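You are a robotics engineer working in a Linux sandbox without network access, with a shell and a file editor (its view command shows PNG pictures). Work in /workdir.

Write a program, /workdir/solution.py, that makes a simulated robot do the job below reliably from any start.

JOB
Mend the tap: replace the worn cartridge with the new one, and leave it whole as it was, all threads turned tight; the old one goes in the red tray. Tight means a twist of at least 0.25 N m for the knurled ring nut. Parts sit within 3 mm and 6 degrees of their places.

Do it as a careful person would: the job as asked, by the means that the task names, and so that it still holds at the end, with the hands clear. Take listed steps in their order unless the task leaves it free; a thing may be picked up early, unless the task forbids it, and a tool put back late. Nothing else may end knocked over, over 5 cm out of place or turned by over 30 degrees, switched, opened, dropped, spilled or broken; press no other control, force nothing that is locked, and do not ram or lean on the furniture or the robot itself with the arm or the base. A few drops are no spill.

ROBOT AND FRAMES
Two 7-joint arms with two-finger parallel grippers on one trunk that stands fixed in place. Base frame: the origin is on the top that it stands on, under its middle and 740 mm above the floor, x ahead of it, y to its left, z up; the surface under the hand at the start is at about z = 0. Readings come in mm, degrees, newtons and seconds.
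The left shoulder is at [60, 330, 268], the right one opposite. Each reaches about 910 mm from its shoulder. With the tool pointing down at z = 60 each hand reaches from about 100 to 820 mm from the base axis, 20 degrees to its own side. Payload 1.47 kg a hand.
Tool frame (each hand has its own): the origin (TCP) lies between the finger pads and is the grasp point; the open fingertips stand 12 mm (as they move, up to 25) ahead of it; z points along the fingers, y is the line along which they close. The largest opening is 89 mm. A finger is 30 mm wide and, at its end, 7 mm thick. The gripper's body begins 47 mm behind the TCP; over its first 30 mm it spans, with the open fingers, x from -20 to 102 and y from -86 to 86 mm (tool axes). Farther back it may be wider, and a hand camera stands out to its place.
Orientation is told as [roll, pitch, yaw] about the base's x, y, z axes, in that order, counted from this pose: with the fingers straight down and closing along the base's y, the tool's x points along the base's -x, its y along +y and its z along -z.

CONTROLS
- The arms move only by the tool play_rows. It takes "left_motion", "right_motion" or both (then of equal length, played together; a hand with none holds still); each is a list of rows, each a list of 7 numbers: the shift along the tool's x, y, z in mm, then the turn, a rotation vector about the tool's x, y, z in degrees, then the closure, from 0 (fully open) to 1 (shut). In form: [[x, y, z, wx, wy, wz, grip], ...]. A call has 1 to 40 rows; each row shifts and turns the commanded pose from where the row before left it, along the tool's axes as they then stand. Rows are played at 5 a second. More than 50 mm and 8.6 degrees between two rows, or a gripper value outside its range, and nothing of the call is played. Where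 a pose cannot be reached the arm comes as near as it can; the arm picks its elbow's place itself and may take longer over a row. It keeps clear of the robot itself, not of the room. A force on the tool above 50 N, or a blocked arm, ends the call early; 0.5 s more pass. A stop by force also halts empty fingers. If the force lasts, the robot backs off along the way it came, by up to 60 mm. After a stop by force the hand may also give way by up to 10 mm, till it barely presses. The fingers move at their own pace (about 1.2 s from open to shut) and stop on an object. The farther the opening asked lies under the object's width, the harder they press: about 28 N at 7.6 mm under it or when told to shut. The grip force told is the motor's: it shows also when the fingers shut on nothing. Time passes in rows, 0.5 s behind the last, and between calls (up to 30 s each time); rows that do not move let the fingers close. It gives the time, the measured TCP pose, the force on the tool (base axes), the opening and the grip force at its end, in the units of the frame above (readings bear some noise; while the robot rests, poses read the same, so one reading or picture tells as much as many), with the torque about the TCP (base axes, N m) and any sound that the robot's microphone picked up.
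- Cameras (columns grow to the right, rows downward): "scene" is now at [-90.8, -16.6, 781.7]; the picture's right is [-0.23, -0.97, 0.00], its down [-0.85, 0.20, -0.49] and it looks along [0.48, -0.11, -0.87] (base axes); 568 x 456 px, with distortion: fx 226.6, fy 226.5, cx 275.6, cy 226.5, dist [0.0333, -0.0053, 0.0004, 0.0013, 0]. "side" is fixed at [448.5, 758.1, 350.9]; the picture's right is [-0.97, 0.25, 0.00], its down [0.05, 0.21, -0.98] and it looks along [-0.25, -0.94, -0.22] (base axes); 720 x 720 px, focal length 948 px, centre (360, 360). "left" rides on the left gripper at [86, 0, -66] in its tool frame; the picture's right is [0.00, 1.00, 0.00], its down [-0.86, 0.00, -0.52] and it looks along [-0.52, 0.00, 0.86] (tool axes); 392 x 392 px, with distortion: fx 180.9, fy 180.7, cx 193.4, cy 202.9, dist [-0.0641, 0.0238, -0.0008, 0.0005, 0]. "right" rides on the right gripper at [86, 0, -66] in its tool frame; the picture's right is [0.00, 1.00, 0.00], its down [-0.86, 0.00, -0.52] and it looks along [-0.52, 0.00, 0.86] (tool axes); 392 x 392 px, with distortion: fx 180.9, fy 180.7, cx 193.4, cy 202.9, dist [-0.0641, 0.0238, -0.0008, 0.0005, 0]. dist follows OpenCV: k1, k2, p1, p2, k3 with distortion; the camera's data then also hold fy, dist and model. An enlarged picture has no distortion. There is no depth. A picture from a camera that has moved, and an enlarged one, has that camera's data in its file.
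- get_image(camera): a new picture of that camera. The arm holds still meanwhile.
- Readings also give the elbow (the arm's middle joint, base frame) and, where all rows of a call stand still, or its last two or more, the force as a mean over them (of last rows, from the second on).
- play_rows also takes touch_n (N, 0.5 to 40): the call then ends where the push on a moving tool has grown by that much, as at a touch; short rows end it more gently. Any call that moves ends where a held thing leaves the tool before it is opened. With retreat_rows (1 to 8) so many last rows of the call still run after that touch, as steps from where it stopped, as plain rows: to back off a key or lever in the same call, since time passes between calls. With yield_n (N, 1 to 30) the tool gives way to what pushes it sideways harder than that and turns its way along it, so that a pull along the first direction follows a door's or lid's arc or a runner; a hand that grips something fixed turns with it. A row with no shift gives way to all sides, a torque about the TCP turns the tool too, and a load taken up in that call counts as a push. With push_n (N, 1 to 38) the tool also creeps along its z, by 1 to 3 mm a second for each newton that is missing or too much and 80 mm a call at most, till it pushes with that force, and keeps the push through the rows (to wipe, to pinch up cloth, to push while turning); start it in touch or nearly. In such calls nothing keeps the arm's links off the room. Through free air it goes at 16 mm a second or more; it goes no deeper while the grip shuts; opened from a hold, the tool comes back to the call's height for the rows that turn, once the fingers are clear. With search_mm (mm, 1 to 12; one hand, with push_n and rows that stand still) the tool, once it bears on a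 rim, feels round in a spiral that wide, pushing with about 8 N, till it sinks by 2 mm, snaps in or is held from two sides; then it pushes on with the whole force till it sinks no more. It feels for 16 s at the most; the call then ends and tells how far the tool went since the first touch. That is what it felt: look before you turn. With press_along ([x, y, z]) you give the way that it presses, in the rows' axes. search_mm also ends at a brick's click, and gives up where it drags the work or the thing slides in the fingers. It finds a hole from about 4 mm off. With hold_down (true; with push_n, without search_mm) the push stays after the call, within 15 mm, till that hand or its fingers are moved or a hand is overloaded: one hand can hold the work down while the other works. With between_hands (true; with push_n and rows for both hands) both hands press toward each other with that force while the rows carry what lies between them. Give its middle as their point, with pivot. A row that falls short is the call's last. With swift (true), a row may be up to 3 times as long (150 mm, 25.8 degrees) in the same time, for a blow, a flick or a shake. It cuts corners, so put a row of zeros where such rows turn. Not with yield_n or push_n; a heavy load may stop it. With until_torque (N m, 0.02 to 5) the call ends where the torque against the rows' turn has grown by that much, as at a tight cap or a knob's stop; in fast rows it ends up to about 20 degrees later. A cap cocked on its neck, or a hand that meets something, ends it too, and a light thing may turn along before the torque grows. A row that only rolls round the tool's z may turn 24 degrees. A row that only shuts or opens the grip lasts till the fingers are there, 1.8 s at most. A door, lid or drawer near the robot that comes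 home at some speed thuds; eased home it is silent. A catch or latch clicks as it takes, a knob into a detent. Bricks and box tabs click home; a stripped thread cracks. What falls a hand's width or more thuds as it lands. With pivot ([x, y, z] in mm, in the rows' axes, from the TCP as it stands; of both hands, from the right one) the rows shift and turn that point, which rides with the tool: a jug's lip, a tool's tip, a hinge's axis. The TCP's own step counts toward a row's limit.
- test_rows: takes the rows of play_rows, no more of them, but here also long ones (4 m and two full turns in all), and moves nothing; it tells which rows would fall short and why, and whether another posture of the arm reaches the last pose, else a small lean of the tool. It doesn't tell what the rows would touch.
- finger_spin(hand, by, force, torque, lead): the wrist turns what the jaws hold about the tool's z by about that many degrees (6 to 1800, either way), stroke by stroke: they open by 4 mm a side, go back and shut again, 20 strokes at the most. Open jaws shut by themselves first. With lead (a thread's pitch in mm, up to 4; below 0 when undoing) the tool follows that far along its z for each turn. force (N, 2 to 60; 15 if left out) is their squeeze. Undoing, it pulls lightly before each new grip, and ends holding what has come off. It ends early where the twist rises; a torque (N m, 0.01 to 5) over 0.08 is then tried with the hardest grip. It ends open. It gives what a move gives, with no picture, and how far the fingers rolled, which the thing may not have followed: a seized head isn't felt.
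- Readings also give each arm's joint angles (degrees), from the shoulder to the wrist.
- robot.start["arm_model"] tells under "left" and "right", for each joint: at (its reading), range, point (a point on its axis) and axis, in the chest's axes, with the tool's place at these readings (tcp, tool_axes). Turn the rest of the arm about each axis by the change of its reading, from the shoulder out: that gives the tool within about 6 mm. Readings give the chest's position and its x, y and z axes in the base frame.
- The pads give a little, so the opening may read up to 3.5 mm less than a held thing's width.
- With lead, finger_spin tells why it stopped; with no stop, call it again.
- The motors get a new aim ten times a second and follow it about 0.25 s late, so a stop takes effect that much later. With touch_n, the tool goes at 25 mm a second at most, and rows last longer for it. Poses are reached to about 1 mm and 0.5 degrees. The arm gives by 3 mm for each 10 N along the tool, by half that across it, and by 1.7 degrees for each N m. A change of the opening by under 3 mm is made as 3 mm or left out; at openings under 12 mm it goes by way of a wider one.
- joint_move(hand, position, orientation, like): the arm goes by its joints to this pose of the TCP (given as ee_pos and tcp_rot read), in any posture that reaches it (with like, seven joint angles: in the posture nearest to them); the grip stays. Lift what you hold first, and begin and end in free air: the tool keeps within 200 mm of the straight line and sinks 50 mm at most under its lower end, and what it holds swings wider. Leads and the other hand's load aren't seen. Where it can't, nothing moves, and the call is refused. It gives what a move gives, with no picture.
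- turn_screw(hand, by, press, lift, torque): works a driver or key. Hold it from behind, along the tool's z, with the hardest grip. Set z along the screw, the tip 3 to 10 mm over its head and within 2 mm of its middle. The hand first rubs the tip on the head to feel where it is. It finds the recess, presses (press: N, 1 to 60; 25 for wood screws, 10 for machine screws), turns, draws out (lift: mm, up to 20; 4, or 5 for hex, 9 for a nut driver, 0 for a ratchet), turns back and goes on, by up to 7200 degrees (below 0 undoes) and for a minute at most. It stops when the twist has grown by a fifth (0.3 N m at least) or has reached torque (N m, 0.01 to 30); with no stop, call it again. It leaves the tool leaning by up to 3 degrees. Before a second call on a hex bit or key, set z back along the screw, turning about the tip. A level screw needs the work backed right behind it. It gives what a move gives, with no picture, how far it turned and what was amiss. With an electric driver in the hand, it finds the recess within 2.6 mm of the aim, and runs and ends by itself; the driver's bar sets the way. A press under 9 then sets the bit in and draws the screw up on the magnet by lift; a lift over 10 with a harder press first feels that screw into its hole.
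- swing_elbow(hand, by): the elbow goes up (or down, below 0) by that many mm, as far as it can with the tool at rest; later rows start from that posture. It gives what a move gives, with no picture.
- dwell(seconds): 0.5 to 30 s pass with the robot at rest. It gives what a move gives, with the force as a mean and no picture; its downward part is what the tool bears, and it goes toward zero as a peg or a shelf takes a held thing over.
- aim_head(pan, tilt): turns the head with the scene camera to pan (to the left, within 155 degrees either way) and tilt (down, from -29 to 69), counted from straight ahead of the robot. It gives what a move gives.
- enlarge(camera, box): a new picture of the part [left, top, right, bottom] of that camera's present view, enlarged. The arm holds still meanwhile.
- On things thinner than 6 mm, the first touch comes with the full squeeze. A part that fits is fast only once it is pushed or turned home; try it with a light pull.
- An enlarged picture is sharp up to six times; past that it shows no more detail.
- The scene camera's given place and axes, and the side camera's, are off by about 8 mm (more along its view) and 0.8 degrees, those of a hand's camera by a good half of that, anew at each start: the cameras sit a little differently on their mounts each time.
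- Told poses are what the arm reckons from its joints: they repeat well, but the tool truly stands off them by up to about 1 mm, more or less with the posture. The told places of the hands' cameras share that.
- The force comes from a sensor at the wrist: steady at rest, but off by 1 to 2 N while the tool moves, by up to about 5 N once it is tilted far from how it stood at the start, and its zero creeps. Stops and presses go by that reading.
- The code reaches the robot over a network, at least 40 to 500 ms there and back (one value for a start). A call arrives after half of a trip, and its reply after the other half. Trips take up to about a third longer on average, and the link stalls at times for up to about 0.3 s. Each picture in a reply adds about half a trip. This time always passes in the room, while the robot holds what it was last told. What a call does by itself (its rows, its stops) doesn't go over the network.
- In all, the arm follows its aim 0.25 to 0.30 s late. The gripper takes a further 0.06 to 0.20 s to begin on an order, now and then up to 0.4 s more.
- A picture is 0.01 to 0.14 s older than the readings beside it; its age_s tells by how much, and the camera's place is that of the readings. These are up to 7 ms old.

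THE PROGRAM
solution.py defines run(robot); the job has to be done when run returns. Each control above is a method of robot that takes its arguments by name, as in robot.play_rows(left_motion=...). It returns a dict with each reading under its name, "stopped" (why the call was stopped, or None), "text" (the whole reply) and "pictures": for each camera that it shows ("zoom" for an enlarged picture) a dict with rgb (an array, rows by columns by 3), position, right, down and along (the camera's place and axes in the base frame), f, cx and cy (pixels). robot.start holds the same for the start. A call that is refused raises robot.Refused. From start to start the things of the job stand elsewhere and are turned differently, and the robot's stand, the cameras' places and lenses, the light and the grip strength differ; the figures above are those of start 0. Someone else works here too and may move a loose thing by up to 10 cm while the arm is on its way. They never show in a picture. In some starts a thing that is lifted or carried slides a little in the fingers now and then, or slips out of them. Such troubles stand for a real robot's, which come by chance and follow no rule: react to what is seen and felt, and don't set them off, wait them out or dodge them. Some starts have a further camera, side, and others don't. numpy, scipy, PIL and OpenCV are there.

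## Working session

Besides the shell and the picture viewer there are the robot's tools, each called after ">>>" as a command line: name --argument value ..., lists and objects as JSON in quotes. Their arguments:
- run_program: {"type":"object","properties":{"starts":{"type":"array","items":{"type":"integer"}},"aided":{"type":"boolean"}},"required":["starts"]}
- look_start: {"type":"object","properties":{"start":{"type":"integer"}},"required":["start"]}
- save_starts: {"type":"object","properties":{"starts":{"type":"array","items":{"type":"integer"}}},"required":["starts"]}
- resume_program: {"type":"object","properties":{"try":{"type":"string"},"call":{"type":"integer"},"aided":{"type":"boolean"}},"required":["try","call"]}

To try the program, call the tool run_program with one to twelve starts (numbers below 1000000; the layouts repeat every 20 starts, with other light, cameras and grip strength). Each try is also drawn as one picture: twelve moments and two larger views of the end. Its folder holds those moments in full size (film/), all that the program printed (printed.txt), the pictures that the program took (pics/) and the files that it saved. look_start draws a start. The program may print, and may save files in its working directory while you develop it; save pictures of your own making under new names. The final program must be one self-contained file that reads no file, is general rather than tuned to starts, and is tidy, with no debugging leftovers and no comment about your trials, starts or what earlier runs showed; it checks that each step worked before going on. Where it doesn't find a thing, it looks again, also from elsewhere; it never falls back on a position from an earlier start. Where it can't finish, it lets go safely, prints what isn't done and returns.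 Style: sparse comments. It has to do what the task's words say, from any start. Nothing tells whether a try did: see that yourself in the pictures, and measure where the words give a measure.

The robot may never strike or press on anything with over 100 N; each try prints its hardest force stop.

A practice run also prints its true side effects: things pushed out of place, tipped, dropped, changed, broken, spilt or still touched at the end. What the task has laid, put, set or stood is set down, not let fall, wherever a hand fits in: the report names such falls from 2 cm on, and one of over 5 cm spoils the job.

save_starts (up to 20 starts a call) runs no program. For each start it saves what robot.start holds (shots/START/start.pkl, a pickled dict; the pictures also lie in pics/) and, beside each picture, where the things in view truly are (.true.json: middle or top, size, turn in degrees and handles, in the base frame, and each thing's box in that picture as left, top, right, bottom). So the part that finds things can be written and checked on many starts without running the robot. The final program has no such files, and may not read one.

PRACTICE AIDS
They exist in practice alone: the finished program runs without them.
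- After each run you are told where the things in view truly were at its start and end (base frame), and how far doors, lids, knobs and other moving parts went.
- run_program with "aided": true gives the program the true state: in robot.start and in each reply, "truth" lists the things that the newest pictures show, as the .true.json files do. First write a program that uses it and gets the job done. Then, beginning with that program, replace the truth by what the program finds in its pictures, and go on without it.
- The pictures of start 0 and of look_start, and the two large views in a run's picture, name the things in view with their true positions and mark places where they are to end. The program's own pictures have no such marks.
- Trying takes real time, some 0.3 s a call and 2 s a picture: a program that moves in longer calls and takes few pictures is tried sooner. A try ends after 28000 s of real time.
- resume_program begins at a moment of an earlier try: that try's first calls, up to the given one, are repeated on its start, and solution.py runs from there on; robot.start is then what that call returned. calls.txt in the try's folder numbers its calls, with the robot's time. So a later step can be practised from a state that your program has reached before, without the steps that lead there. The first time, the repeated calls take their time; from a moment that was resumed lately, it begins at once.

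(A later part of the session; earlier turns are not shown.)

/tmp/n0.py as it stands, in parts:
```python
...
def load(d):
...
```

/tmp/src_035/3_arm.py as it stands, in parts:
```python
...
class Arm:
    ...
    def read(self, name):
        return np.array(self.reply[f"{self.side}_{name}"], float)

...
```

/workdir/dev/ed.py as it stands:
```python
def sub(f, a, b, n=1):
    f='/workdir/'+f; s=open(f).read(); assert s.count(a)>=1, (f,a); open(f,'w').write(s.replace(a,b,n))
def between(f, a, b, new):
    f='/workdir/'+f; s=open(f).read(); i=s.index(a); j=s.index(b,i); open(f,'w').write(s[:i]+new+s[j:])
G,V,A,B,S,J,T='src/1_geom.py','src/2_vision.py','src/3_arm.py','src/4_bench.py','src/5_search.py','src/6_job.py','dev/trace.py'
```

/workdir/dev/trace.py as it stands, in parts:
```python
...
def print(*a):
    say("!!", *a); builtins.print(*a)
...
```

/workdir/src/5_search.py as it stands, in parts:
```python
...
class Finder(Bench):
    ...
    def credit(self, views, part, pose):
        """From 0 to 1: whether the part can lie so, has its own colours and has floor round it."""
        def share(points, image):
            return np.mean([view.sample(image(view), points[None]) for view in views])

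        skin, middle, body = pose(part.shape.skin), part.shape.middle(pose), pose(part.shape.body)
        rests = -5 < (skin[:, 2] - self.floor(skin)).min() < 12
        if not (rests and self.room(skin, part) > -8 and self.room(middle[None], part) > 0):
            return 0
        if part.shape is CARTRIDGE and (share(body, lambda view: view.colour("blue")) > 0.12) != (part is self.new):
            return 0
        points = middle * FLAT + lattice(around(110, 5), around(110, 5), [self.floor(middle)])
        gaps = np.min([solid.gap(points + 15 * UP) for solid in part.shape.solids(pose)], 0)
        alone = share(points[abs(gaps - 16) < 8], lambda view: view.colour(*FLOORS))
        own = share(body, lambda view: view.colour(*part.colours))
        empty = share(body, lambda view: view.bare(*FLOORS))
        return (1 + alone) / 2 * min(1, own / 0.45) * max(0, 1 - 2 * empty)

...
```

```bash
cd /workdir; python3 - <<'E'
exec(open('/workdir/dev/ed.py').read())
sub(S,'max(0, 1 - 2 * empty)','np.clip(1.3 - 3 * empty, 0, 1)')
E
python3 /tmp/n3.py | grep -A3 "lever\|worn"; W=230 ./lg 035_start1 13 400 | tail -75
```

```text
== lever
 true ok : 0.45/90 0.46/90 0.5/90 0.52/0 0.52/0 0.53/90 0.54/64 0.54/90 0.56/90 0.57/90 0.58/180 0.58/90 0.59/90 0.6/90 0.6/90 0.61/90 0.61/180 0.62/180 0.63/0 0.63/0 0.64/90 0.65/0 0.65/90 0.66/0 0.66/5 0.67/0 0.69/0 0.71/0
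 true bad: [391]0.4/139->22 [73]0.32/90->180 [392]0.32/139->169 [390]0.31/139->180 [395]0.3/90->0
 false 53 : [192]0.41->90 [46]0.34->0 [193]0.32->120 [114]0.31->90 [111]0.28->107 [74]0.27->90 [116]0.27->90 [284]0.27->180 [115]0.22->90 [201]0.21->105 [122]0.18->180 [23]0.03->60
--
== worn cartridge
 true ok : 0.4/71 0.42/71 0.45/90 0.46/71
 true bad: [362]0.26/71->110
 false 0 : 
      approach ring nut [300. 152. 200. 150.   0.   0.] strain 7 room 29 q [ 33.5 -32.7   2.7 151.2   1.9  61.6   4.7] 
        approach ring nut [282.  160.2 200.  240.    0.    0. ] strain 97 room 26 q [ 24.1 -38.2  12.  154.1   8.3  63.8  89.9] 
      identify ring nut at [282.  160.2   5.1] [[0.4, 0.56]] -> 0.27  [19s]
      approach ring nut [ 88. -48. 200. 150.   0.   0.] strain 56 room 25 q [ 56.5 -17.8  27.5 137.8   9.6  58.2  47.8] 
        approach ring nut [250.2  63.  200.  120.    0.    0. ] strain -5 room 73 q [ 50.7 -26.2   3.5 146.6   1.8  59.7  -7.3] 
      identify ring nut at [ 77. -37.   0.] [[0.23, 0.44]] -> 0.00  
      approach ring nut [ 88.   8. 200. 180.   0.   0.] strain 85 room 23 q [ 60.4 -29.4  22.6 147.1  12.4  61.2  74.1] 
        approach ring nut [244.1 107.8 200.  120.    0.    0. ] strain -10 room 44 q [ 61.1 -35.6  -9.9 152.8  -6.4  62.7  -3.9] 
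      identify ring nut at [70.9  7.8  0. ] [[0.29, 0.36]] -> 0.00  
      approach ring nut [184. 128. 200.  60.   0.   0.] strain -62 room 25 q [ 68.4 -49.3  -8.9 160.3  -7.2  68.8 -55. ] 
        approach ring nut [172.6 137.5 290.  150.    0.    0. ] strain 30 room 105 q [ 55.7 -52.5   2.5 147.2   1.9  85.2  26.9] 
      identify ring nut at [172.6 137.5  10.3] [[0.35, 0.43]] -> 0.00  
      approach ring nut [ 304. -192.  200.  120.    0.    0.] strain 5 room 96 q [60.6 21.7  5.2 93.4 -2.3 65.   6.5] 
        approach ring nut [ 296. -208.  200.   30.    0.    0.] strain -84 room 96 q [ 50.4  25.3  19.8  89.6  -9.2  66.8 -77.7] 
      identify ring nut at [ 296. -208.    4.] [[0.49, 0.53]] -> 0.34 (array([ 267.2, -242.7,   22.2]), 90, 74) TILTED [468.0, -628.0, -717.0] 133 yaw -68.0 z [-742.0, -693.0] 
      approach ring nut [ 244. -204.  200.  120.    0.    0.] strain 11 room 83 q [64.4 19.5  7.6 96.5 -2.6 64.1 12.5] 
        approach ring nut [ 231.2 -217.6  200.    30.     0.     0. ] strain -77 room 35 q [ 54.7  22.5  21.6  93.7  -9.   65.4 -71.5] 
      identify ring nut at [ 231.2 -217.6    4. ] [[0.51, 0.53]] -> 0.38 (array([ 245.3, -243.9,   26.2]), 90, -107) TILTED [468.0, -628.0, -717.0] 133 yaw -68.0 z [-742.0, -693.0] 
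      approach ring nut [552.  92. 290. 120.   0.   0.] strain -34 room 25 q [ 31.2  14.   -6.3  89.4   1.6  77.  -35.2] 
        approach ring nut [463.9 -73.3 200.  150.    0.    0. ] strain 15 room 86 q [45.4 21.  -0.6 94.2  0.4 65.1 14.5] 
      identify ring nut at [563.9  99.9   0. ] [[0.14, 0.55]] -> 0.00  
      approach ring nut [288. 200. 200. 150.   0.   0.] strain -0 room 37 q [ 38.  -42.   -7.7 156.7  -5.5  65.3   4.4] 
        approach ring nut [275.6 208.  200.  240.    0.    0. ] strain 90 room 62 q [ 17.5 -46.4  10.4 158.6   8.3  67.5  81.3] 
      identify ring nut at [275.6 208.    6.6] [[0.42, 0.57]] -> 0.26  
      approach ring nut [248. 180. 200. 210.   0.   0.] strain 69 room 31 q [ 28.  -48.4   9.2 159.7   7.4  68.4  61.7] 
        approach ring nut [238.2 183.7 290.  120.    0.    0. ] strain -21 room 106 q [ 54.7 -51.4 -10.3 146.1  -7.9  85.  -11.2] 
      identify ring nut at [238.2 183.7  15. ] [[0.52, 0.47]] -> 0.42 (array([272.3, 150. ,  37.2]), 90, 179) TILTED [468.0, -628.0, -717.0] 133 yaw -68.0 z [-742.0, -693.0] 
      approach ring nut [244. 232. 200. 150.   0.   0.] strain -2 room 39 q [ 40.7 -57.6 -10.9 163.5  -9.6  74.1   7.4] 
        approach ring nut [227.8 228.1 200.  240.    0.    0. ] strain 91 room 54 q [ 18.6 -61.6  10.4 165.    9.4  76.4  81. ] 
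      identify ring nut at [227.8 228.1   4.3] [[0.52, 0.57]] -> 0.39 (array([265.8, 181.7,  37.2]), 90, -179) TILTED [468.0, -628.0, -717.0] 133 yaw -68.0 z [-742.0, -693.0] 
      approach ring nut [188. 172. 290. 240.   0.   0.] strain 111 room 64 q [ 41.5 -57.3   5.5 148.9   4.8  88.3 104.2] 
        approach ring nut [181.6 184.5 200.    0.    0.    0. ] strain -130 room 24 q [  67.8  -64.9  -14.5  165.5  -13.3   79.  -116. ] 
      identify ring nut at [181.6 184.5  11.5] [[0.32, 0.51]] -> 0.12  [19s]
      approach ring nut [192. 228. 200. 150.   0.   0.] strain 8 room 47 q [ 26.4 -70.8   8.5 167.8   8.   83.   -2. ] 
        approach ring nut [178.3 221.2 200.  270.    0.    0. ] strain 133 room 32 q [ 27.3 -73.6  11.3 168.2  10.7  85.3 119.5] 
      identify ring nut at [178.3 221.2   5.5] [[0.3, 0.41]] -> 0.24  [17s]
      approach ring nut [454.8 -68.  200.   60.    0.    0. ] strain -75 room 109 q [ 51.   18.9  -6.7  97.4   2.6  64.  -76.5] 
        approach ring nut [463. -83. 200. 240.   0.   0.] strain 106 room 66 q [ 71.8  25.  -32.   92.6  14.4  66.5  96.2] 
      identify ring nut at [ 636.2 -183.     0. ] [[0.13, 0.4]] -> 0.25  
      approach ring nut [257.2 356.  200.  120.    0.    0. ] strain -68 room 60 q [  6.2 -60.7 -11.5 164.5 -10.3  76.1 -57.1] 
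        approach ring nut [101.5  63.9 200.  180.    0.    0. ] strain 81 room 36 q [ 61.  -42.3  17.9 155.6  13.2  65.8  68.9] 
      identify ring nut at [101.5 263.9   0. ] [[0.29, 0.6]] -> 0.00  
      approach ring nut [ 36.  126.8 200.  150.    0.    0. ] strain 67 room 30 q [ 83.3 -59.6  11.1 164.2  10.   75.2  56.3] 
      approach ring nut [500.  -49.2 200.  150.    0.    0. ] strain 11 room 57 q [ 58.   24.3 -21.1  91.2   9.4  66.4   4.8] 
        approach ring nut [494.5 -29.3 200.  150.    0.    0. ] strain 10 room 38 q [ 58.   20.9 -21.5  96.1   8.3  64.8   4.1] 
      identify ring nut at [594.5 143.9   0. ] [[0.13, 0.16]] -> 0.00  
      approach ring nut [528.   -9.2 200.  150.    0.    0. ] strain 6 room 25 q [ 54.   23.8 -21.9  92.    9.5  66.2  -0.2] 
        approach ring nut [512.    6.8 200.  150.    0.    0. ] strain 6 room 14 q [ 54.9  19.2 -22.3  98.5   8.   64.1   0.2] 
      identify ring nut at [612. 180.   0.] [[0.15, 0.19]] -> 0.07  
      approach ring nut [ 474.8 -112.   200.    60.     0.     0. ] strain -73 room 121 q [ 51.5  28.4  -6.1  83.4   3.1  68.6 -75.2] 
        approach ring nut [ 473.7 -126.2  200.   240.     0.     0. ] strain 108 room 106 q [ 73.1  34.7 -35.4  79.9  20.5  71.7  95.8] 
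      identify ring nut at [ 646.9 -226.2    0. ] [[0.12, 0.35]] -> 0.10  
      approach ring nut [492.   50.8 290.  150.    0.    0. ] strain 3 room 20 q [ 58.8   8.1 -28.   97.9   4.1  75.1  -0.1] 
        approach ring nut [501.7  62.8 290.  150.    0.    0. ] strain 1 room 23 q [ 57.5   8.6 -28.6  97.4   4.4  75.2  -2. ] 
      identify ring nut at [601.7 236.    0. ] [[0.18, 0.65]] -> 0.00  
      approach ring nut [500.  102.8 290.  150.    0.    0. ] strain -3 room 13 q [ 55.8   3.9 -29.5 102.6   2.2  74.1  -4.3] 
        approach ring nut [500.  102.8 290.  150.    0.    0. ] strain -3 room 13 q [ 55.8   3.9 -29.5 102.6   2.2  74.1  -4.3] 
      identify ring nut at [600. 276.   0.] [[0.29, 0.64]] -> 0.00  
      approach ring nut [ 478.8 -164.   200.    60.     0.     0. ] strain -70 room 117 q [ 59.   39.2 -14.9  67.1   9.7  75.2 -75.2] 
        approach ring nut [ 544.1 -111.9  200.   210.     0.     0. ] strain 72 room 24 q [ 65.2  46.2 -40.4  63.4  28.6  79.5  58.7] 
      identify ring nut at [ 644.1 -285.1    0. ] [[0.18, 0.36]] -> 0.08  
      approach ring nut [ 230.8 -236.   200.    60.     0.     0. ] strain -47 room 36 q [ 84.3  25.5 -13.8  88.4   6.3  67.  -50.5] 
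        approach ring nut [ 405.6 -153.4  200.   180.     0.     0. ] strain 54 room 150 q [ 82.6  30.  -36.5  87.2  18.8  68.9  42.8] 
      identify ring nut at [ 405.6 -353.4    0. ] [[0.02, 0.02]] -> 0.02  
      approach ring nut [ 536.  -150.8  200.   210.     0.     0. ] strain 75 room 32 q [ 61.9  51.8 -35.8  51.2  27.7  83.8  64.5] 
      approach ring nut [ 348.  -186.8  200.    30.     0.     0. ] strain -89 room 109 q [ 68.6  25.1  -9.7  88.5   4.5  66.7 -92.2] 
        approach ring nut [ 347.5 -205.1  200.   210.     0.     0. ] strain 92 room 104 q [ 88.8  33.  -36.6  83.   20.2  70.6  79.8] 
      identify ring nut at [ 447.5 -378.3    0. ] [[0.02, 0.02]] -> 0.01  
      approach ring nut [ 368. -172.  200.  180.    0.    0.] strain 58 room 124 q [ 85.2  28.3 -34.   88.7  16.6  68.1  47.9] 
      approach ring nut [ 328.  -238.8  200.    30.     0.     0. ] strain -85 room 98 q [ 69.4  33.4  -6.5  75.6   3.7  71.2 -87.1] 
      approach RAISED NoRoom('the hand has no room') #916 t=1594 at l [ 328.  -240.   200.2   30.1   -0.1   -0.1] F=[-0.6  0.5 -0.1] w=63.6 []
        approach ring nut [220.  149.5 230.  135.    0.    0. ] strain 3 room 124 q [ 58.6 -48.9  -8.  155.1  -6.4  73.6  10.1] 
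      left_on_tap ring nut False [0.23] False {'name': 'knurled ring nut', 'centre': [468.0, -628.0, -717.0], 'size': [44.0, 44.0, 18.0], 'yaw': -68.0, 'tilt': 133, 'foot_top_z': [-742.0, -693.0]} 
    search RAISED GiveUp('the ring nut was not found') #921 t=1606 at l [219.9 148.8 229.8 134.9  -0.1  -0.1] F=[-0.5  0.4 -0.1] w=63.6 [0.23]
!! Stopped: the ring nut was not found. Not done: tighten the ring nut, snap the dome on, snap the lever on.
```

```bash
cd /workdir; W=230 ./lg 035_start1 13 400 | grep -v "^      approach\|^        approach\|identify" | head -130
```

```text
    grasp lever #60 t=83 at l [220.2 149.6 166.6 179.4  -0.1  -0.1] F=[0.2 0.4 0.5] w=41.7 
   #63 play_rows ['heard: pop']
    bear  to 174.6 dF [-0.2  1.2 -1.2] #63 t=87 at l [220.  149.1 172.  179.4  -0.1  -0.1] F=[-0.1  1.3 -1.2] w=41.7 
      sight lever [0.77] [220.1 148.7 173.4] 179.3 err [-0.4 -0.3  0.4] -0.7deg 
      sight lever [0.77] [220.  148.7 173.4] 179.9 err [-0.5 -0.3  0.4] -0.1deg 
    inspect lever hold [  0.5   0.2 -22.6] 0.5 err [-0.5 -0.3  0.4] -0.1deg 
    approach lever [190.3 -50.5  22.6 108.9  -0.1   0. ] strain -0 room 44 q [ 62.   -2.4   9.2 140.5   0.7  42.1  -0.4] 
    release lever #73 t=107 at l [189.8 -51.1  24.2 108.5  -0.3   0.1] F=[0.3 0.3 0.1] w=54.2 
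    sight lever [0.6] [190.1 -52.7   0.1] 109.5 err [-0.8 -1.1  0.1] 0.5deg 
transfer lever #75 t=108 at l [190.1 -50.2  84.6 108.5   0.    0. ] F=[0.2 0.1 0. ] w=54.2 [43s]
    grasp dome #85 t=124 at l [220.2 149.2 131.5 134.4   0.3  -0.2] F=[0.1 0.1 0.3] w=52.3 
   #89 play_rows ['heard: pop']
    bear  to 139.5 dF [-0.1  0.  -0.3] #89 t=130 at l [221.5 148.2 139.5 134.4   0.3  -0.2] F=[-0.1  0.2 -0.3] w=52.3 
      sight dome [0.6] [220.7 147.7 175. ] 179.5 err [ 0.7 -1.3  1. ] 
      sight dome [0.56] [220.2 148.3 174.2] 179.5 err [ 0.2 -0.7  0.2] 
    inspect dome hold [  0.7   0.4 -26.5] 45.1 err [ 0.2 -0.7  0.2] 
    approach dome [265.   -0.7  26.6  61.8   0.3   0. ] strain -60 room 29 q [ 65.8  -5.6  -7.7 143.3  -0.9  42.  -59.2] 
    release dome #98 t=149 at l [265.4  -1.4  26.1  61.9   0.2  -0.1] F=[0.2 0.3 0.2] w=65.1 
    sight dome [0.63] [265.2  -1.4   0.1] 107.0 err [-0.8 -1.4  0.1] 
transfer dome #100 t=151 at l [265.2  -0.9  86.9  61.9   0.3  -0.2] F=[0.3 0.1 0. ] w=65.1 [43s]
    grasp ring nut #110 t=167 at l [220.4 149.3 132.2 134.8   0.1   0.4] F=[-0.2 -0.2  0.3] w=45.2 
    regrip  #113 t=173 at l [220.1 149.5 131.9  51.9   0.2   0.1] F=[-0.5  1.3  1.3] w=44.9 
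    regrip  #121 t=190 at l [219.9 149.8 133.2  51.5   0.4   0. ] F=[-2.1  1.7  3.4] w=45.2 
    regrip  #129 t=207 at l [219.9 149.7 133.8  51.4  -0.5  -0.2] F=[4.8 0.4 1.2] w=44.1 
    regrip  #136 t=222 at l [219.6 149.3 134.3  51.5  -0.2  -0.1] F=[-0.1  0.5  0.4] w=44.9 
    regrip  #142 t=236 at l [219.7 149.1 134.   51.3  -0.2  -0.1] F=[0.3 0.  0.2] w=44.9 
    regrip  #149 t=251 at l [219.7 149.5 135.1  51.9  -0.1  -0.1] F=[0.1 0.4 0.1] w=44.1 
    regrip  #157 t=267 at l [219.9 149.6 136.3  51.5  -0.3   0.2] F=[0.3 0.3 0.1] w=44.9 
    regrip  #164 t=282 at l [219.5 149.2 136.7  51.7  -0.3   0. ] F=[-0.1  0.3  0. ] w=45.2 
      sight ring nut [0.8] [219.7 149.3 174.3] -148.5 err [0.7 0.3 0.3] 
      sight ring nut [0.79] [219.2 149.  173.8] -148.5 err [ 0.2 -0.  -0.2] 
    inspect ring nut hold [  0.7   0.3 -24. ] 0.0 err [ 0.2 -0.  -0.2] 
    approach ring nut [365.7 -50.4  24.  128.8   0.    0. ] strain -0 room 26 q [ 34.5  12.8  17.3 121.8  -5.3  46.2   4. ] 
    release ring nut #175 t=308 at l [365.9 -51.   23.9 128.9  -0.1   0. ] F=[ 0.2  0.3 -0.2] w=58.5 
    sight ring nut [0.92] [365.9 -51.1   0.1] 128.9 err [-0.1 -1.1  0.1] 
transfer ring nut #177 t=309 at l [366.2 -50.7  84.6 128.8  -0.1  -0.1] F=[ 0.2  0.3 -0.2] w=58.5 [186s]
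    grasp worn cartridge #189 t=329 at l [220.3 149.5 149.1 134.9   0.3   0.2] F=[0.  0.  0.2] w=21.1 
    bear  to 157.1 dF [-0.3  0.2 -6.5] #194 t=336 at l [219.8 149.7 156.8 134.9   0.2   0.2] F=[ 0.   0.3 -6.6] w=21.1 
      sight worn cartridge [0.6] [220.2 149.4 131.1] 179.5 err [-0.3 -0.6  0.1] 
      sight worn cartridge [0.6] [219.8 149.6 130.6] 179.5 err [-0.7 -0.4 -0.4] 
    inspect worn cartridge hold [  0.7   0.4 -67.1] 44.6 err [-0.7 -0.4 -0.4] 
    approach worn cartridge [ 271.3 -194.5   69.6  141.9    0.3    0. ] strain 30 room 28 q [ 41.3  23.1  31.3  98.5 -13.1  61.9  38.5] 
    find_tray  moved 5 [1. 1.] 
    release worn cartridge #204 t=356 at l [ 270.8 -194.    71.1  141.8    0.2    0.3] F=[ 0.3  0.1 -0.2] w=34.3 
    sight worn cartridge [0.65] [ 269.8 -194.8    2.4] -173.7 err [-0.7 -0.  -1.6] 
transfer worn cartridge #206 t=357 at l [ 271.1 -194.2  131.   141.8    0.2    0.3] F=[ 0.4  0.1 -0.5] w=34.3 [43s]
      sight new cartridge [0.87] [391.6  34.4   0. ] 0.0 err [-0.3 -1.6  0. ] 43.0deg 
    find_lug new cartridge err [-0.3 -1.6  0. ] 0.0deg 
      sight new cartridge [0.72] [391.6  35.3   0. ] -43.0 err [-0.3 -0.7  0. ] 0.0deg 
    grasp new cartridge #223 t=381 at l [391.7  35.1  66.9  61.8  -0.2   0. ] F=[ 0.4  0.1 -0.1] w=21.1 
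      sight new cartridge [0.58] [391.8  34.8  41. ] -43.0 err [-0.1 -1.2  1. ] -0.0deg 
      sight new cartridge [0.57] [391.9  35.1  40.7] -43.0 err [ 0.  -0.9  0.7] -0.0deg 
    inspect new cartridge hold [  0.4  -0.2 -66.9] -104.8 err [ 0.  -0.9  0.7] -0.0deg 
#### DROP new cartridge transfer:new/mount:new/approach #227 t=388 at l [390.7  35.2 196.8  61.8  -0.2  -0.2] F=[ 0.2  0.2 -0.3] w=0.0
    approach RAISED Mishap('the held thing left the tool') #227 t=388 at l [390.7  35.2 196.8  61.8  -0.2  -0.2] F=[ 0.2  0.2 -0.3] w=0.0 []
!! new cartridge: the held thing left the tool
      release new cartridge #229 t=392 at l [390.7  35.1 196.7  61.8  -0.2  -0.2] F=[ 0.2  0.1 -0.3] w=41.0 
      stow  right [ 469.8 -356.1  329.6  -40.     0.     0.1] q [  18.2  -14.3  -19.1  114.3   -4.7   79.2 -139.5] left [391.1  35.  205.7  61.8  -0.1  -0.3] q [ 27.6  -3.8  13.9 125.    0.8  58.4 -77.1] right [ 469.8 -356.1  329.
    free_hands  #232 t=393 at l [391.1  35.  205.7  61.8  -0.1  -0.3] F=[ 0.4 -0.1  0. ] w=41.0 
    search new cartridge {'name': 'new cartridge', 'centre': [516.0, 53.0, 14.0], 'size': [30.0, 33.0, 78.0], 'yaw': 47.0, 'tilt': 90, 'foot_top_z': [-8.0, 36.0]} [66s]
      stow  left [288.7 398.9 330.9 180.2  -0.1   0. ] q [ -2.2 -48.2  -8.9 138.   -6.6  89.9  -7.9] left [288.7 398.9 330.9 180.2  -0.1   0. ] q [ -2.2 -48.2  -8.9 138.   -6.6  89.9  -7.9] right [ 469.8 -356.1  329.6  -40.     0.
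      stow  right [ 469.8 -356.1  329.6  -40.     0.     0.1] q [  18.2  -14.3  -19.1  114.3   -4.7   79.2 -139.5] left [288.7 398.9 330.9 180.2  -0.1   0. ] q [ -2.2 -48.2  -8.9 138.   -6.6  89.9  -7.9] right [ 469.8 -356.1  329.
      drag new cartridge #287 t=494 at l [512.2 -33.7  85.   89.9 -22.2   0.2] F=[ 0.4 -0.6 -0.3] w=0.0 [17s]
    retrieve new cartridge #287 t=494 at l [512.2 -33.7  85.   89.9 -22.2   0.2] F=[ 0.4 -0.6 -0.3] w=0.0 [32s]
      stow  right [ 469.8 -356.1  329.6  -40.     0.     0.1] q [  18.2  -14.3  -19.1  114.3   -4.7   79.2 -139.5] left [511.8 -33.2 204.9  89.9 -22.2   0.2] q [ 35.2  38.2  16.   67.4 -23.9  93.2 -38.2] right [ 469.8 -356.1  329.
    free_hands  #291 t=498 at l [511.8 -33.2 204.9  89.9 -22.2   0.2] F=[ 0.1 -0.6 -0.5] w=0.0 
    search new cartridge {'name': 'new cartridge', 'centre': [505.0, 59.0, 15.0], 'size': [30.0, 33.0, 78.0], 'yaw': -122.0, 'tilt': 90, 'foot_top_z': [-4.0, 34.0]} [16s]
      stow  left [290.3 399.6 329.9 179.8   0.5  -0.2] q [-16.3 -47.7  -0.3 138.6  -0.3  88.6 -16.7] left [290.3 399.6 329.9 179.8   0.5  -0.2] q [-16.3 -47.7  -0.3 138.6  -0.3  88.6 -16.7] right [ 469.8 -356.1  329.6  -40.     0.
      stow  right [ 469.8 -356.1  329.6  -40.     0.     0.1] q [  18.2  -14.3  -19.1  114.3   -4.6   79.2 -139.5] left [290.3 399.6 329.9 179.8   0.5  -0.2] q [-16.3 -47.7  -0.3 138.6  -0.3  88.6 -16.7] right [ 469.8 -356.1  329.
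      drag new cartridge #316 t=548 at l [503.4 -27.5  85.   90.1 -22.1  -0.1] F=[ 0.1 -0.3 -0.5] w=0.0 [16s]
    retrieve new cartridge #316 t=548 at l [503.4 -27.5  85.   90.1 -22.1  -0.1] F=[ 0.1 -0.3 -0.5] w=0.0 [30s]
      stow  right [ 469.8 -356.2  329.6  -40.     0.     0.1] q [  18.2  -14.3  -19.1  114.3   -4.6   79.2 -139.5] left [502.6 -27.6 203.8  90.1 -22.1  -0.1] q [ 26.   37.6  30.   71.8 -30.8  93.6 -33.3] right [ 469.8 -356.2  329.
    free_hands  #320 t=552 at l [502.6 -27.6 203.8  90.1 -22.1  -0.1] F=[ 0.2 -0.3 -0.9] w=0.0 
    search new cartridge {'name': 'new cartridge', 'centre': [491.0, 50.0, 16.0], 'size': [30.0, 33.0, 78.0], 'yaw': -90.0, 'tilt': 90, 'foot_top_z': [-4.0, 36.0]} 
      grasp new cartridge #340 t=588 at l [490.9  49.5  30.9  91.6 -21.6   0.2] F=[-0.2 -0.5  2.1] w=78.4 [17s]
    retrieve new cartridge #341 t=590 at l [491.4  31.   77.2  91.6 -21.7   0.2] F=[ 0.1 -0.7 -0.9] w=78.4 [20s]
        release new cartridge #353 t=614 at l [440.6 -75.5  31.  163.5 -24.5   0. ] F=[-0.1 -0.1 -0.6] w=88.9 
      stow  right [ 469.8 -356.1  329.6  -40.     0.     0.1] q [  18.2  -14.3  -19.1  114.3   -4.6   79.2 -139.5] left [464.4 -82.7 204.3 163.6 -24.5   0. ] q [ 30.2  48.   22.1  52.3  -3.6 103.2  31.9] right [ 469.8 -356.1  329.
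    free_hands  #357 t=618 at l [464.4 -82.7 204.3 163.6 -24.5   0. ] F=[-0.2  0.1 -0.7] w=88.9 [31s]
    search new cartridge {'name': 'new cartridge', 'centre': [438.0, -74.0, 17.0], 'size': [30.0, 33.0, 78.0], 'yaw': -18.0, 'tilt': 90, 'foot_top_z': [-2.0, 35.0]} [17s]
      grasp new cartridge #376 t=653 at l [437.3 -74.5  26.9 162.3   0.   -0.1] F=[-0.2 -0.1 -0.2] w=78.0 [16s]
      hand_over RAISED Mishap('the other hand did not get it') #394 t=698 at r [ 290.6  -99.9  330.2 -179.8   44.8  -90. ] F=[0.8 0.1 0.4] w=41.0 []
!! new cartridge: the other hand did not get it
      stow  right [ 469.7 -355.6  329.5  -39.9    0.1    0.3] q [  16.7  -14.1  -17.9  114.3   -4.1   79.2 -140. ] left [299.6  19.4 338.1  -0.2  43.6  -2.9] q [  26.9    7.9    8.4   94.2   27.   111.8 -141. ] right [ 469.7 -355.
   #408 play_rows ['the left forearm leant on something, up to 56 N', 'stopped in row 16 (left hand): the arm was blocked (forearm on something outside); the commanded pose is now the measured one']
      park RAISED Mishap('stopped in row 16 (left hand): the arm was blocked (forearm on something outside); the commanded pose is now the measured one') #408 t=736 at l [448.8 -30.3  31.3 197.3   1.9   1.4] F=[-0.1  0.2 -1.1] w=7
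!! new cartridge: stopped in row 16 (left hand): the arm was blocked (forearm on something outside); the commanded pose is now the measured one
      release new cartridge #411 t=742 at l [449.6 -31.2  29.9 197.2   2.    1.5] F=[-0.3  0.3 -0.3] w=88.9 
      stow  right [ 469.7 -355.6  329.4  -39.9    0.1    0.3] q [  16.7  -14.1  -17.9  114.3   -4.1   79.2 -140. ] left [449.2 -30.5 204.2 197.2   2.    1.5] q [  9.   13.6  37.2 107.8 -10.7  59.5  67.7] right [ 469.7 -355.6  329.
    free_hands  #414 t=744 at l [449.2 -30.5 204.2 197.2   2.    1.5] F=[-0.2  0.4 -0.7] w=88.9 
    search new cartridge {'name': 'new cartridge', 'centre': [463.0, -27.0, 16.0], 'size': [30.0, 33.0, 78.0], 'yaw': 17.0, 'tilt': 90, 'foot_top_z': [-6.0, 38.0]} [19s]
      grasp new cartridge #433 t=778 at l [468.6 -49.9  27.4 107.1   0.   -0.4] F=[-0.3  0.3 -0.6] w=30.0 [24s]
        stow  left [288.6 399.8 329.7 180.3   0.2   0. ] q [  5.4 -49.7 -13.6 138.3 -10.2  90.3  -3.2] left [288.6 399.8 329.7 180.3   0.2   0. ] q [  5.4 -49.7 -13.6 138.3 -10.2  90.3  -3.2] right [ 289.8 -100.1  329.3 -180.1   -
      hand_over new cartridge #455 t=818 at r [ 289.8 -100.1  329.3 -180.1   -0.2  -90. ] F=[0.9 0.6 0.2] w=21.8 [63s]
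    retrieve new cartridge #455 t=818 at r [ 289.8 -100.1  329.3 -180.1   -0.2  -90. ] F=[0.9 0.6 0.2] w=21.8 [90s]
        release new cartridge #465 t=847 at r [ 390.6   25.1   66.3 -193.3    0.1   -0.1] F=[0.1 0.  0.2] w=34.3 
        sight new cartridge [0.61] [390.8  23.   -1.6] -103.3 err [-0.1 -2.8 -1.6] 130.7deg 
      stow  right [ 470.3 -355.3  329.8  -39.9    0.1   -0.1] q [ -11.1  -13.2    6.6  113.9    1.6   79.3 -145. ] left [288.6 399.8 329.7 180.3   0.2   0. ] q [  5.4 -49.7 -13.6 138.3 -10.2  90.3  -3.2] right [ 470.3 -355.3  329.
    free_hands  #473 t=825 at l [288.6 399.8 329.7 180.3   0.2   0. ] F=[-0.3  0.2 -0.3] w=49.9 [49s]
    search new cartridge {'name': 'new cartridge', 'centre': [390.0, 27.0, 39.0], 'size': [30.0, 33.0, 78.0], 'yaw': -144.0, 'tilt': 0, 'foot_top_z': [0.0, 78.0]} [20s]
  recover new cartridge #482 t=875 at l [392.2  26.  200.4  30.3  -0.1  -0.2] F=[ 0.1  0.5 -0.2] w=49.9 [192s]
      sight new cartridge [0.84] [390.7  23.9  -1.6] 4.4 err [-0.2 -1.9 -1.6] -121.6deg 
    find_lug new cartridge err [-0.2 -1.9 -1.6] 0.4deg 
      sight new cartridge [0.72] [391.3  25.1  -1.6] 126.4 err [ 0.4 -0.7 -1.6] 0.4deg 
    grasp new cartridge #500 t=906 at l [390.8  25.1  65.7  36.    0.1   0.4] F=[-0.2  0.6 -0.1] w=21.8 [21s]
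      sight new cartridge [0.58] [390.4  24.3  42.5] 126.4 err [-0.5 -0.5  0.5] 0.4deg 
      sight new cartridge [0.51] [391.8  25.5  40.4] 126.4 err [ 0.9  0.7 -1.6] 0.4deg 
    inspect new cartridge hold [  1.2  -0.1 -67.3] 90.4 err [ 0.9  0.7 -1.6] 0.4deg 
    approach new cartridge [220.1 148.4 147.8  89.1   0.1   0. ] strain -42 room 106 q [ 39.9 -47.4   7.4 159.7   6.2  67.9 -48.7] 
      sight new cartridge [0.58] [220.  148.5 132.3] 179.1 err [-0.5 -0.4  0.3] 0.1deg 
      sight new cartridge [0.53] [220.1 150.  130.8] 179.1 err [-0.4  1.  -1.2] 0.1deg 
    inspect new cartridge hold [  1.3   0.  -67.3] 90.4 err [-0.4  1.  -1.2] 0.1deg 
    bear  to 147.8 dF [-0.3  0.3  7. ] #531 t=952 at l [220.  149.9 147.4  88.7   0.5  -0.1] F=[-0.5  0.9  6.6] w=21.8 [45s]
    release new cartridge #533 t=955 at l [221.  149.4 148.4  88.3   0.9  -0.3] F=[-0.2  0.6 -0.2] w=34.7 
      bear  to 180.8 dF [-5.7  5.8 25.4] #543 t=972 at l [219.9 148.2 184.5  88.2   0.2  -0.4] F=[-6.   6.5 25.3] w=0.0 [19s]
   #544 play_rows ['stopped in row 3 (left hand): the held thing left the tool; the commanded pose is now the measured one']
    press new cartridge #546 t=976 at l [220.  147.7 194.3  88.2   0.4  -0.5] F=[-0.1  0.6 -0.3] w=41.0 [28s]
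      sight new cartridge [0.67] [220.3 149.3  82. ] 179.5 err [-0.2 -0.6  0. ] 1.5deg 
    check_seat new cartridge #551 t=982 at l [220.1 149.3 204.4   0.1   0.   -0.1] F=[ 0.   0.8 -0.1] w=41.0 
transfer new cartridge #551 t=982 at l [220.1 149.3 204.4   0.1   0.   -0.1] F=[ 0.   0.8 -0.1] w=41.0 [696s]
      sight ring nut [0.92] [365.7 -50.9   0.1] 128.9 err [-0.3 -0.9  0.1] 
    grasp ring nut #562 t=1001 at l [366.6 -51.   23.9 128.9   0.2   0. ] F=[-0.2  0.6  0. ] w=45.2 [19s]
      sight ring nut [0.81] [366.6 -50.5  40.5] 128.9 err [ 0.6 -1.5  1.5] 
      sight ring nut [0.8] [366.1 -49.9  39.7] 128.9 err [ 0.1 -0.9  0.7] 
    inspect ring nut hold [  0.8  -0.2 -23.8] -0.0 err [ 0.1 -0.9  0.7] 
#### DROP ring nut transfer:ring/mount:ring/approach #567 t=1010 at l [340.4 -14.8 197.4 143.6   0.4   0. ] F=[ 0.1  0.6 -0.2] w=0.0
    approach RAISED Mishap('the held thing left the tool') #567 t=1010 at l [340.4 -14.8 197.4 143.6   0.4   0. ] F=[ 0.1  0.6 -0.2] w=0.0 []
!! ring nut: the held thing left the tool
   #568 play_rows ['heard: thud, thud']
      release ring nut #569 t=1015 at l [340.4 -14.8 197.3 143.6   0.4   0. ] F=[ 0.   0.6 -0.2] w=63.6 
```

```bash
cd /workdir; grep -l "leant\|blocked" runs/*/log.txt; grep -h "leant" runs/*/log.txt | cut -c1-200; head -14 runs/035_start1/log.txt | cut -c1-250; python3 - <<'E'
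import pickle,numpy as np
from scipy.spatial.transform import Rotation as R
s=pickle.load(open('/workdir/shots/1/start.pkl','rb')); m=s['arm_model']['left']
print(m.keys() if isinstance(m,dict) else type(m)); print(m)
E
```

```text
runs/014_start10/log.txt
runs/020_start4/log.txt
runs/021_start12/log.txt
runs/022_start1/log.txt
runs/022_start8/log.txt
runs/025_start2/log.txt
runs/031_start13/log.txt
runs/035_start1/log.txt
!!short: t=281.6 pos=[438.1 284.7 312.9] rpy=[-0.4 -0.5 59.5] cz=312.9 F=[ 0.3 -0.1  0.5] T=[0.03 0.04 0.  ] w=40.0 gf=0.1  ["left hand out of reach, approached as far as the arm can: row 1 (row 1: th
!!touch: t=283.6 pos=[435.4 285.9 313.5] rpy=[-1.3 -0.6 59.8] cz=313.5 F=[ 0.9 -0.3  0.4] T=[0.04 0.11 0.01] w=40.0 gf=0.1  ['the left upper arm leant on something, up to 73 N', 'hardest press of base
!!LOST new cartridge: t=287.7 pos=[432.5 286.9 314.2] rpy=[-2.1 -0.4 60.3] cz=314.2 F=[ 0.4 -0.1  0.4] T=[0.02 0.08 0.01] w=0.0 gf=22.6  ["left hand out of reach, approached as far as the arm can: row
!!travel: t=288.7 pos=[431.7 286.1 314.3] rpy=[-2.1 -0.4 60.3] cz=314.2 F=[ 0.6 -0.3  0.5] T=[0.04 0.1  0.02] w=0.0 gf=23.0  ["left hand out of reach, approached as far as the arm can: row 1 (row 1: t
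!!travel: t=292.2 pos=[318.7 307.2 310.1] rpy=[  0.8  -1.9 -35.9] cz=314.2 F=[ 0.5 -0.3  0.4] T=[0.05 0.08 0.02] w=0.0 gf=22.9  ['the left upper arm leant on something, up to 28 N', 'hardest press of 
   #321 play_rows ['the left wrist leant on something, up to 10 N']
   #322 play_rows ['the left wrist leant on something, up to 9 N']
   #323 play_rows ['the left wrist leant on something, up to 21 N']
   #324 play_rows ['the left wrist leant on something, up to 29 N']
   #325 play_rows ['the left wrist leant on something, up to 28 N']
   #326 play_rows ['the left wrist leant on something, up to 42 N', 'hardest press of base, trunk or arm so far: 32 N', 'stops so far: 1', 'stopped in row 2 (left hand): the arm was blocked; the comma
   #342 play_rows ['the left wrist leant on something, up to 11 N', 'hardest press of base, trunk or arm so far: 32 N', 'stops so far: 1']
   #343 play_rows ['the left wrist leant on something, up to 12 N', 'hardest press of base, trunk or arm so far: 32 N', 'stops so far: 1']
   #344 play_rows ['the left wrist leant on something, up to 21 N', 'hardest press of base, trunk or arm so far: 32 N', 'stops so far: 1']
   #345 play_rows ['the left wrist leant on something, up to 36 N', 'hardest press of base, trunk or arm so far: 36 N', 'stops so far: 1']
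   #346 play_rows ['the left wrist leant on something, up to 35 N', 'hardest press of base, trunk or arm so far: 36 N', 'stops so far: 1']
   #347 play_rows ['the left wrist leant on something, up to 46 N', 'hardest press of base, trunk or arm so far: 38 N', 'stops so far: 2', 'stopped in row 2 (left hand): the arm was blocked; the comma
   #365 play_rows ['the left wrist leant on something, up to 23 N', 'hardest press of base, trunk or arm so far: 38 N', 'stops so far: 2']
   #366 play_rows ['the left wrist leant on something, up to 12 N', 'hardest press of base, trunk or arm so far: 38 N', 'stops so far: 2']
   #367 play_rows ['the left wrist leant on something, up to 20 N', 'hardest press of base, trunk or arm so far: 38 N', 'stops so far: 2']
   #368 play_rows ['the left wrist leant on something, up to 34 N', 'hardest press of base, trunk or arm so far: 38 N', 'stops so far: 2']
   #369 play_rows ['the left wrist leant on something, up to 33 N', 'hardest press of base, trunk or arm so far: 38 N', 'stops so far: 2']
   #370 play_rows ['the left wrist leant on something, up to 45 N', 'hardest press of base, trunk or arm so far: 38 N', 'stops so far: 3', 'stopped in row 2 (left hand): the arm was blocked; the comma
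   #118 play_rows ['the left wrist leant on something, up to 44 N', 'stopped in row 6 (left hand): the arm was blocked (hand on something outside); the commanded pose is now the measured one']
   #119 play_rows ['the left wrist leant on something, up to 9 N']
   #66 play_rows ['the left forearm leant on something, up to 36 N', 'stopped in row 8 (left hand): the arm was blocked; the commanded pose is now the measured one']
   #71 play_rows ['the left wrist leant on something, up to 27 N', 'stopped in row 8 (left hand): the arm was blocked; the commanded pose is now the measured one']
   #724 play_rows ['the left upper arm leant on something, up to 42 N', 'stopped in row 6 (left hand): the arm was blocked (upper arm on something outside); the commanded pose is now the measured one'
   #725 play_rows ['the left upper arm leant on something, up to 7 N']
   #726 play_rows ['the left upper arm leant on something, up to 7 N']
   #728 play_rows ['the left upper arm leant on something, up to 7 N']
   #792 play_rows ['the left upper arm leant on something, up to 7 N']
   #793 play_rows ['the left upper arm leant on something, up to 7 N']
   #795 play_rows ['the left upper arm leant on something, up to 7 N']
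   #859 play_rows ['the left upper arm leant on something, up to 7 N']
   #860 play_rows ['the left upper arm leant on something, up to 7 N']
   #862 play_rows ['the left upper arm leant on something, up to 7 N']
   #926 play_rows ['the left upper arm leant on something, up to 7 N']
   #927 play_rows ['the left upper arm leant on something, up to 7 N']
   #929 play_rows ['the left upper arm leant on something, up to 7 N']
   #993 play_rows ['the left upper arm leant on something, up to 7 N']
   #994 play_rows ['the left upper arm leant on something, up to 7 N']
   #996 play_rows ['the left upper arm leant on something, up to 7 N']
   #1060 play_rows ['the left upper arm leant on something, up to 7 N']
   #7 play_rows ['the right wrist leant on something, up to 23 N', 'stopped in row 7 (right hand): the arm was blocked (hand on something outside); the commanded pose is now the measured one']
   #408 play_rows ['the left forearm leant on something, up to 56 N', 'stopped in row 16 (left hand): the arm was blocked (forearm on something outside); the commanded pose is now the measured one']
  lay_out  views 3 tap (array([224., 144.,   0.]), 180) [ 4. -6.] tray [ 272. -190.    0.] [1. 1.] leaflet [366.3 354.6   0. ] new [380.  38.   0.] [-13.   3.] 
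    sight lever [0.61] [221.3 144.9 138.3] 179.7 err [ 1.8 -5.1 -5.7] -0.3deg 
    sight lever [0.54] [221.2 145.2 143.4] 179.5 err [ 1.7 -4.8 -0.6] -0.5deg 
    sight lever [0.64] [216.8 147.  143.7] -179.7 err [-2.7 -3.  -0.3] 0.3deg 
    sight lever [0.51] [219.8 149.5 144.2] -179.9 err [ 0.3 -0.5  0.2] 0.1deg 
    sight lever [0.58] [220.2 149.4 143.9] 179.5 err [ 0.7 -0.6 -0.1] -0.5deg 
    sight lever [0.49] [220.1 149.6 143.5] 178.2 err [ 0.6 -0.4 -0.5] -1.8deg 
    sight lever [0.64] [219.8 149.7 143.6] 178.9 err [ 0.3 -0.3 -0.4] -1.1deg 
  calibrate  error [-2.8 -0.2 -6.6 -0.1 -0.1 -0. ] tap [220.  149.5   0. ] 179.5 [-0.  -0.5] [29s]
  stow  right [ 469.7 -356.2  329.6  -40.     0.     0.1] q [  18.2  -14.3  -19.1  114.3   -4.7   79.2 -139.5] left [220.2 149.3 250.  131.5  -0.1   0.1] q [ 33.6 -49.7  11.2 151.9   8.8  77.5  -9.6] right [ 469.7 -356.2  329.6  -40.     0.     0.1] 
  lay_out  views 3 tap (array([220. , 149.5,   0. ]), 179) [-0.  -0.5] tray [ 270.7 -194.7    0. ] [-0.3 -3.7] leaflet [366.3 352.6   0. ] new [380.  32.   0.] [-13.  -3.] 
survey  #49 t=60 at l [220.2 149.3 250.  131.5  -0.1   0.1] F=[ 0.2  0.1 -0.1] w=88.9 [50s]
      approach lever [220.  149.5 167.  179.5   0.    0. ] strain 48 room 82 q [ 43.5 -48.4   4.  155.7   3.2  72.8  44.6] 
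    grasp lever #60 t=83 at l [220.2 149.6 166.6 179.4  -0.1  -0.1] F=[0.2 0.4 0.5] w=41.7 
dict_keys(['at', 'range', 'point', 'axis', 'slides', 'tcp', 'tool_axes'])
{'at': [54.46, -48.93, -30.0, 126.75, -22.37, 97.44, -149.45], 'range': [[-175.0, 175.0], [-116.0, 118.0], [-175.0, 175.0], [-3.0, 181.0], [-175.0, 175.0], [-95.0, 178.0], [-175.0, 175.0]], 'point': [[60.0, 330.0, 0.0], [60.0, 330.0, 0.0], [-68.4, 509.7, 192.5], [-29.7, 500.7, 226.8], [269.5, 357.8, 342.4], [269.5, 357.8, 342.4], [335.0, 319.1, 245.5]], 'axis': [[0.0, 0.0, -1.0], [0.8137, 0.5813, 0.0], [0.4383, -0.6135, -0.6569], [0.5137, 0.7707, -0.377], [-0.8532, 0.5051, -0.1301], [0.5094, 0.8605, 0.0004], [-0.0007, -0.0001, 1.0]], 'slides': [False, False, False, False, False, False, False], 'tcp': [335.1, 319.1, 95.7], 'tool_axes': [[-1.0, 0.0013, -0.0007], [0.0013, 1.0, 0.0001], [0.0007, 0.0001, -1.0]]}
```

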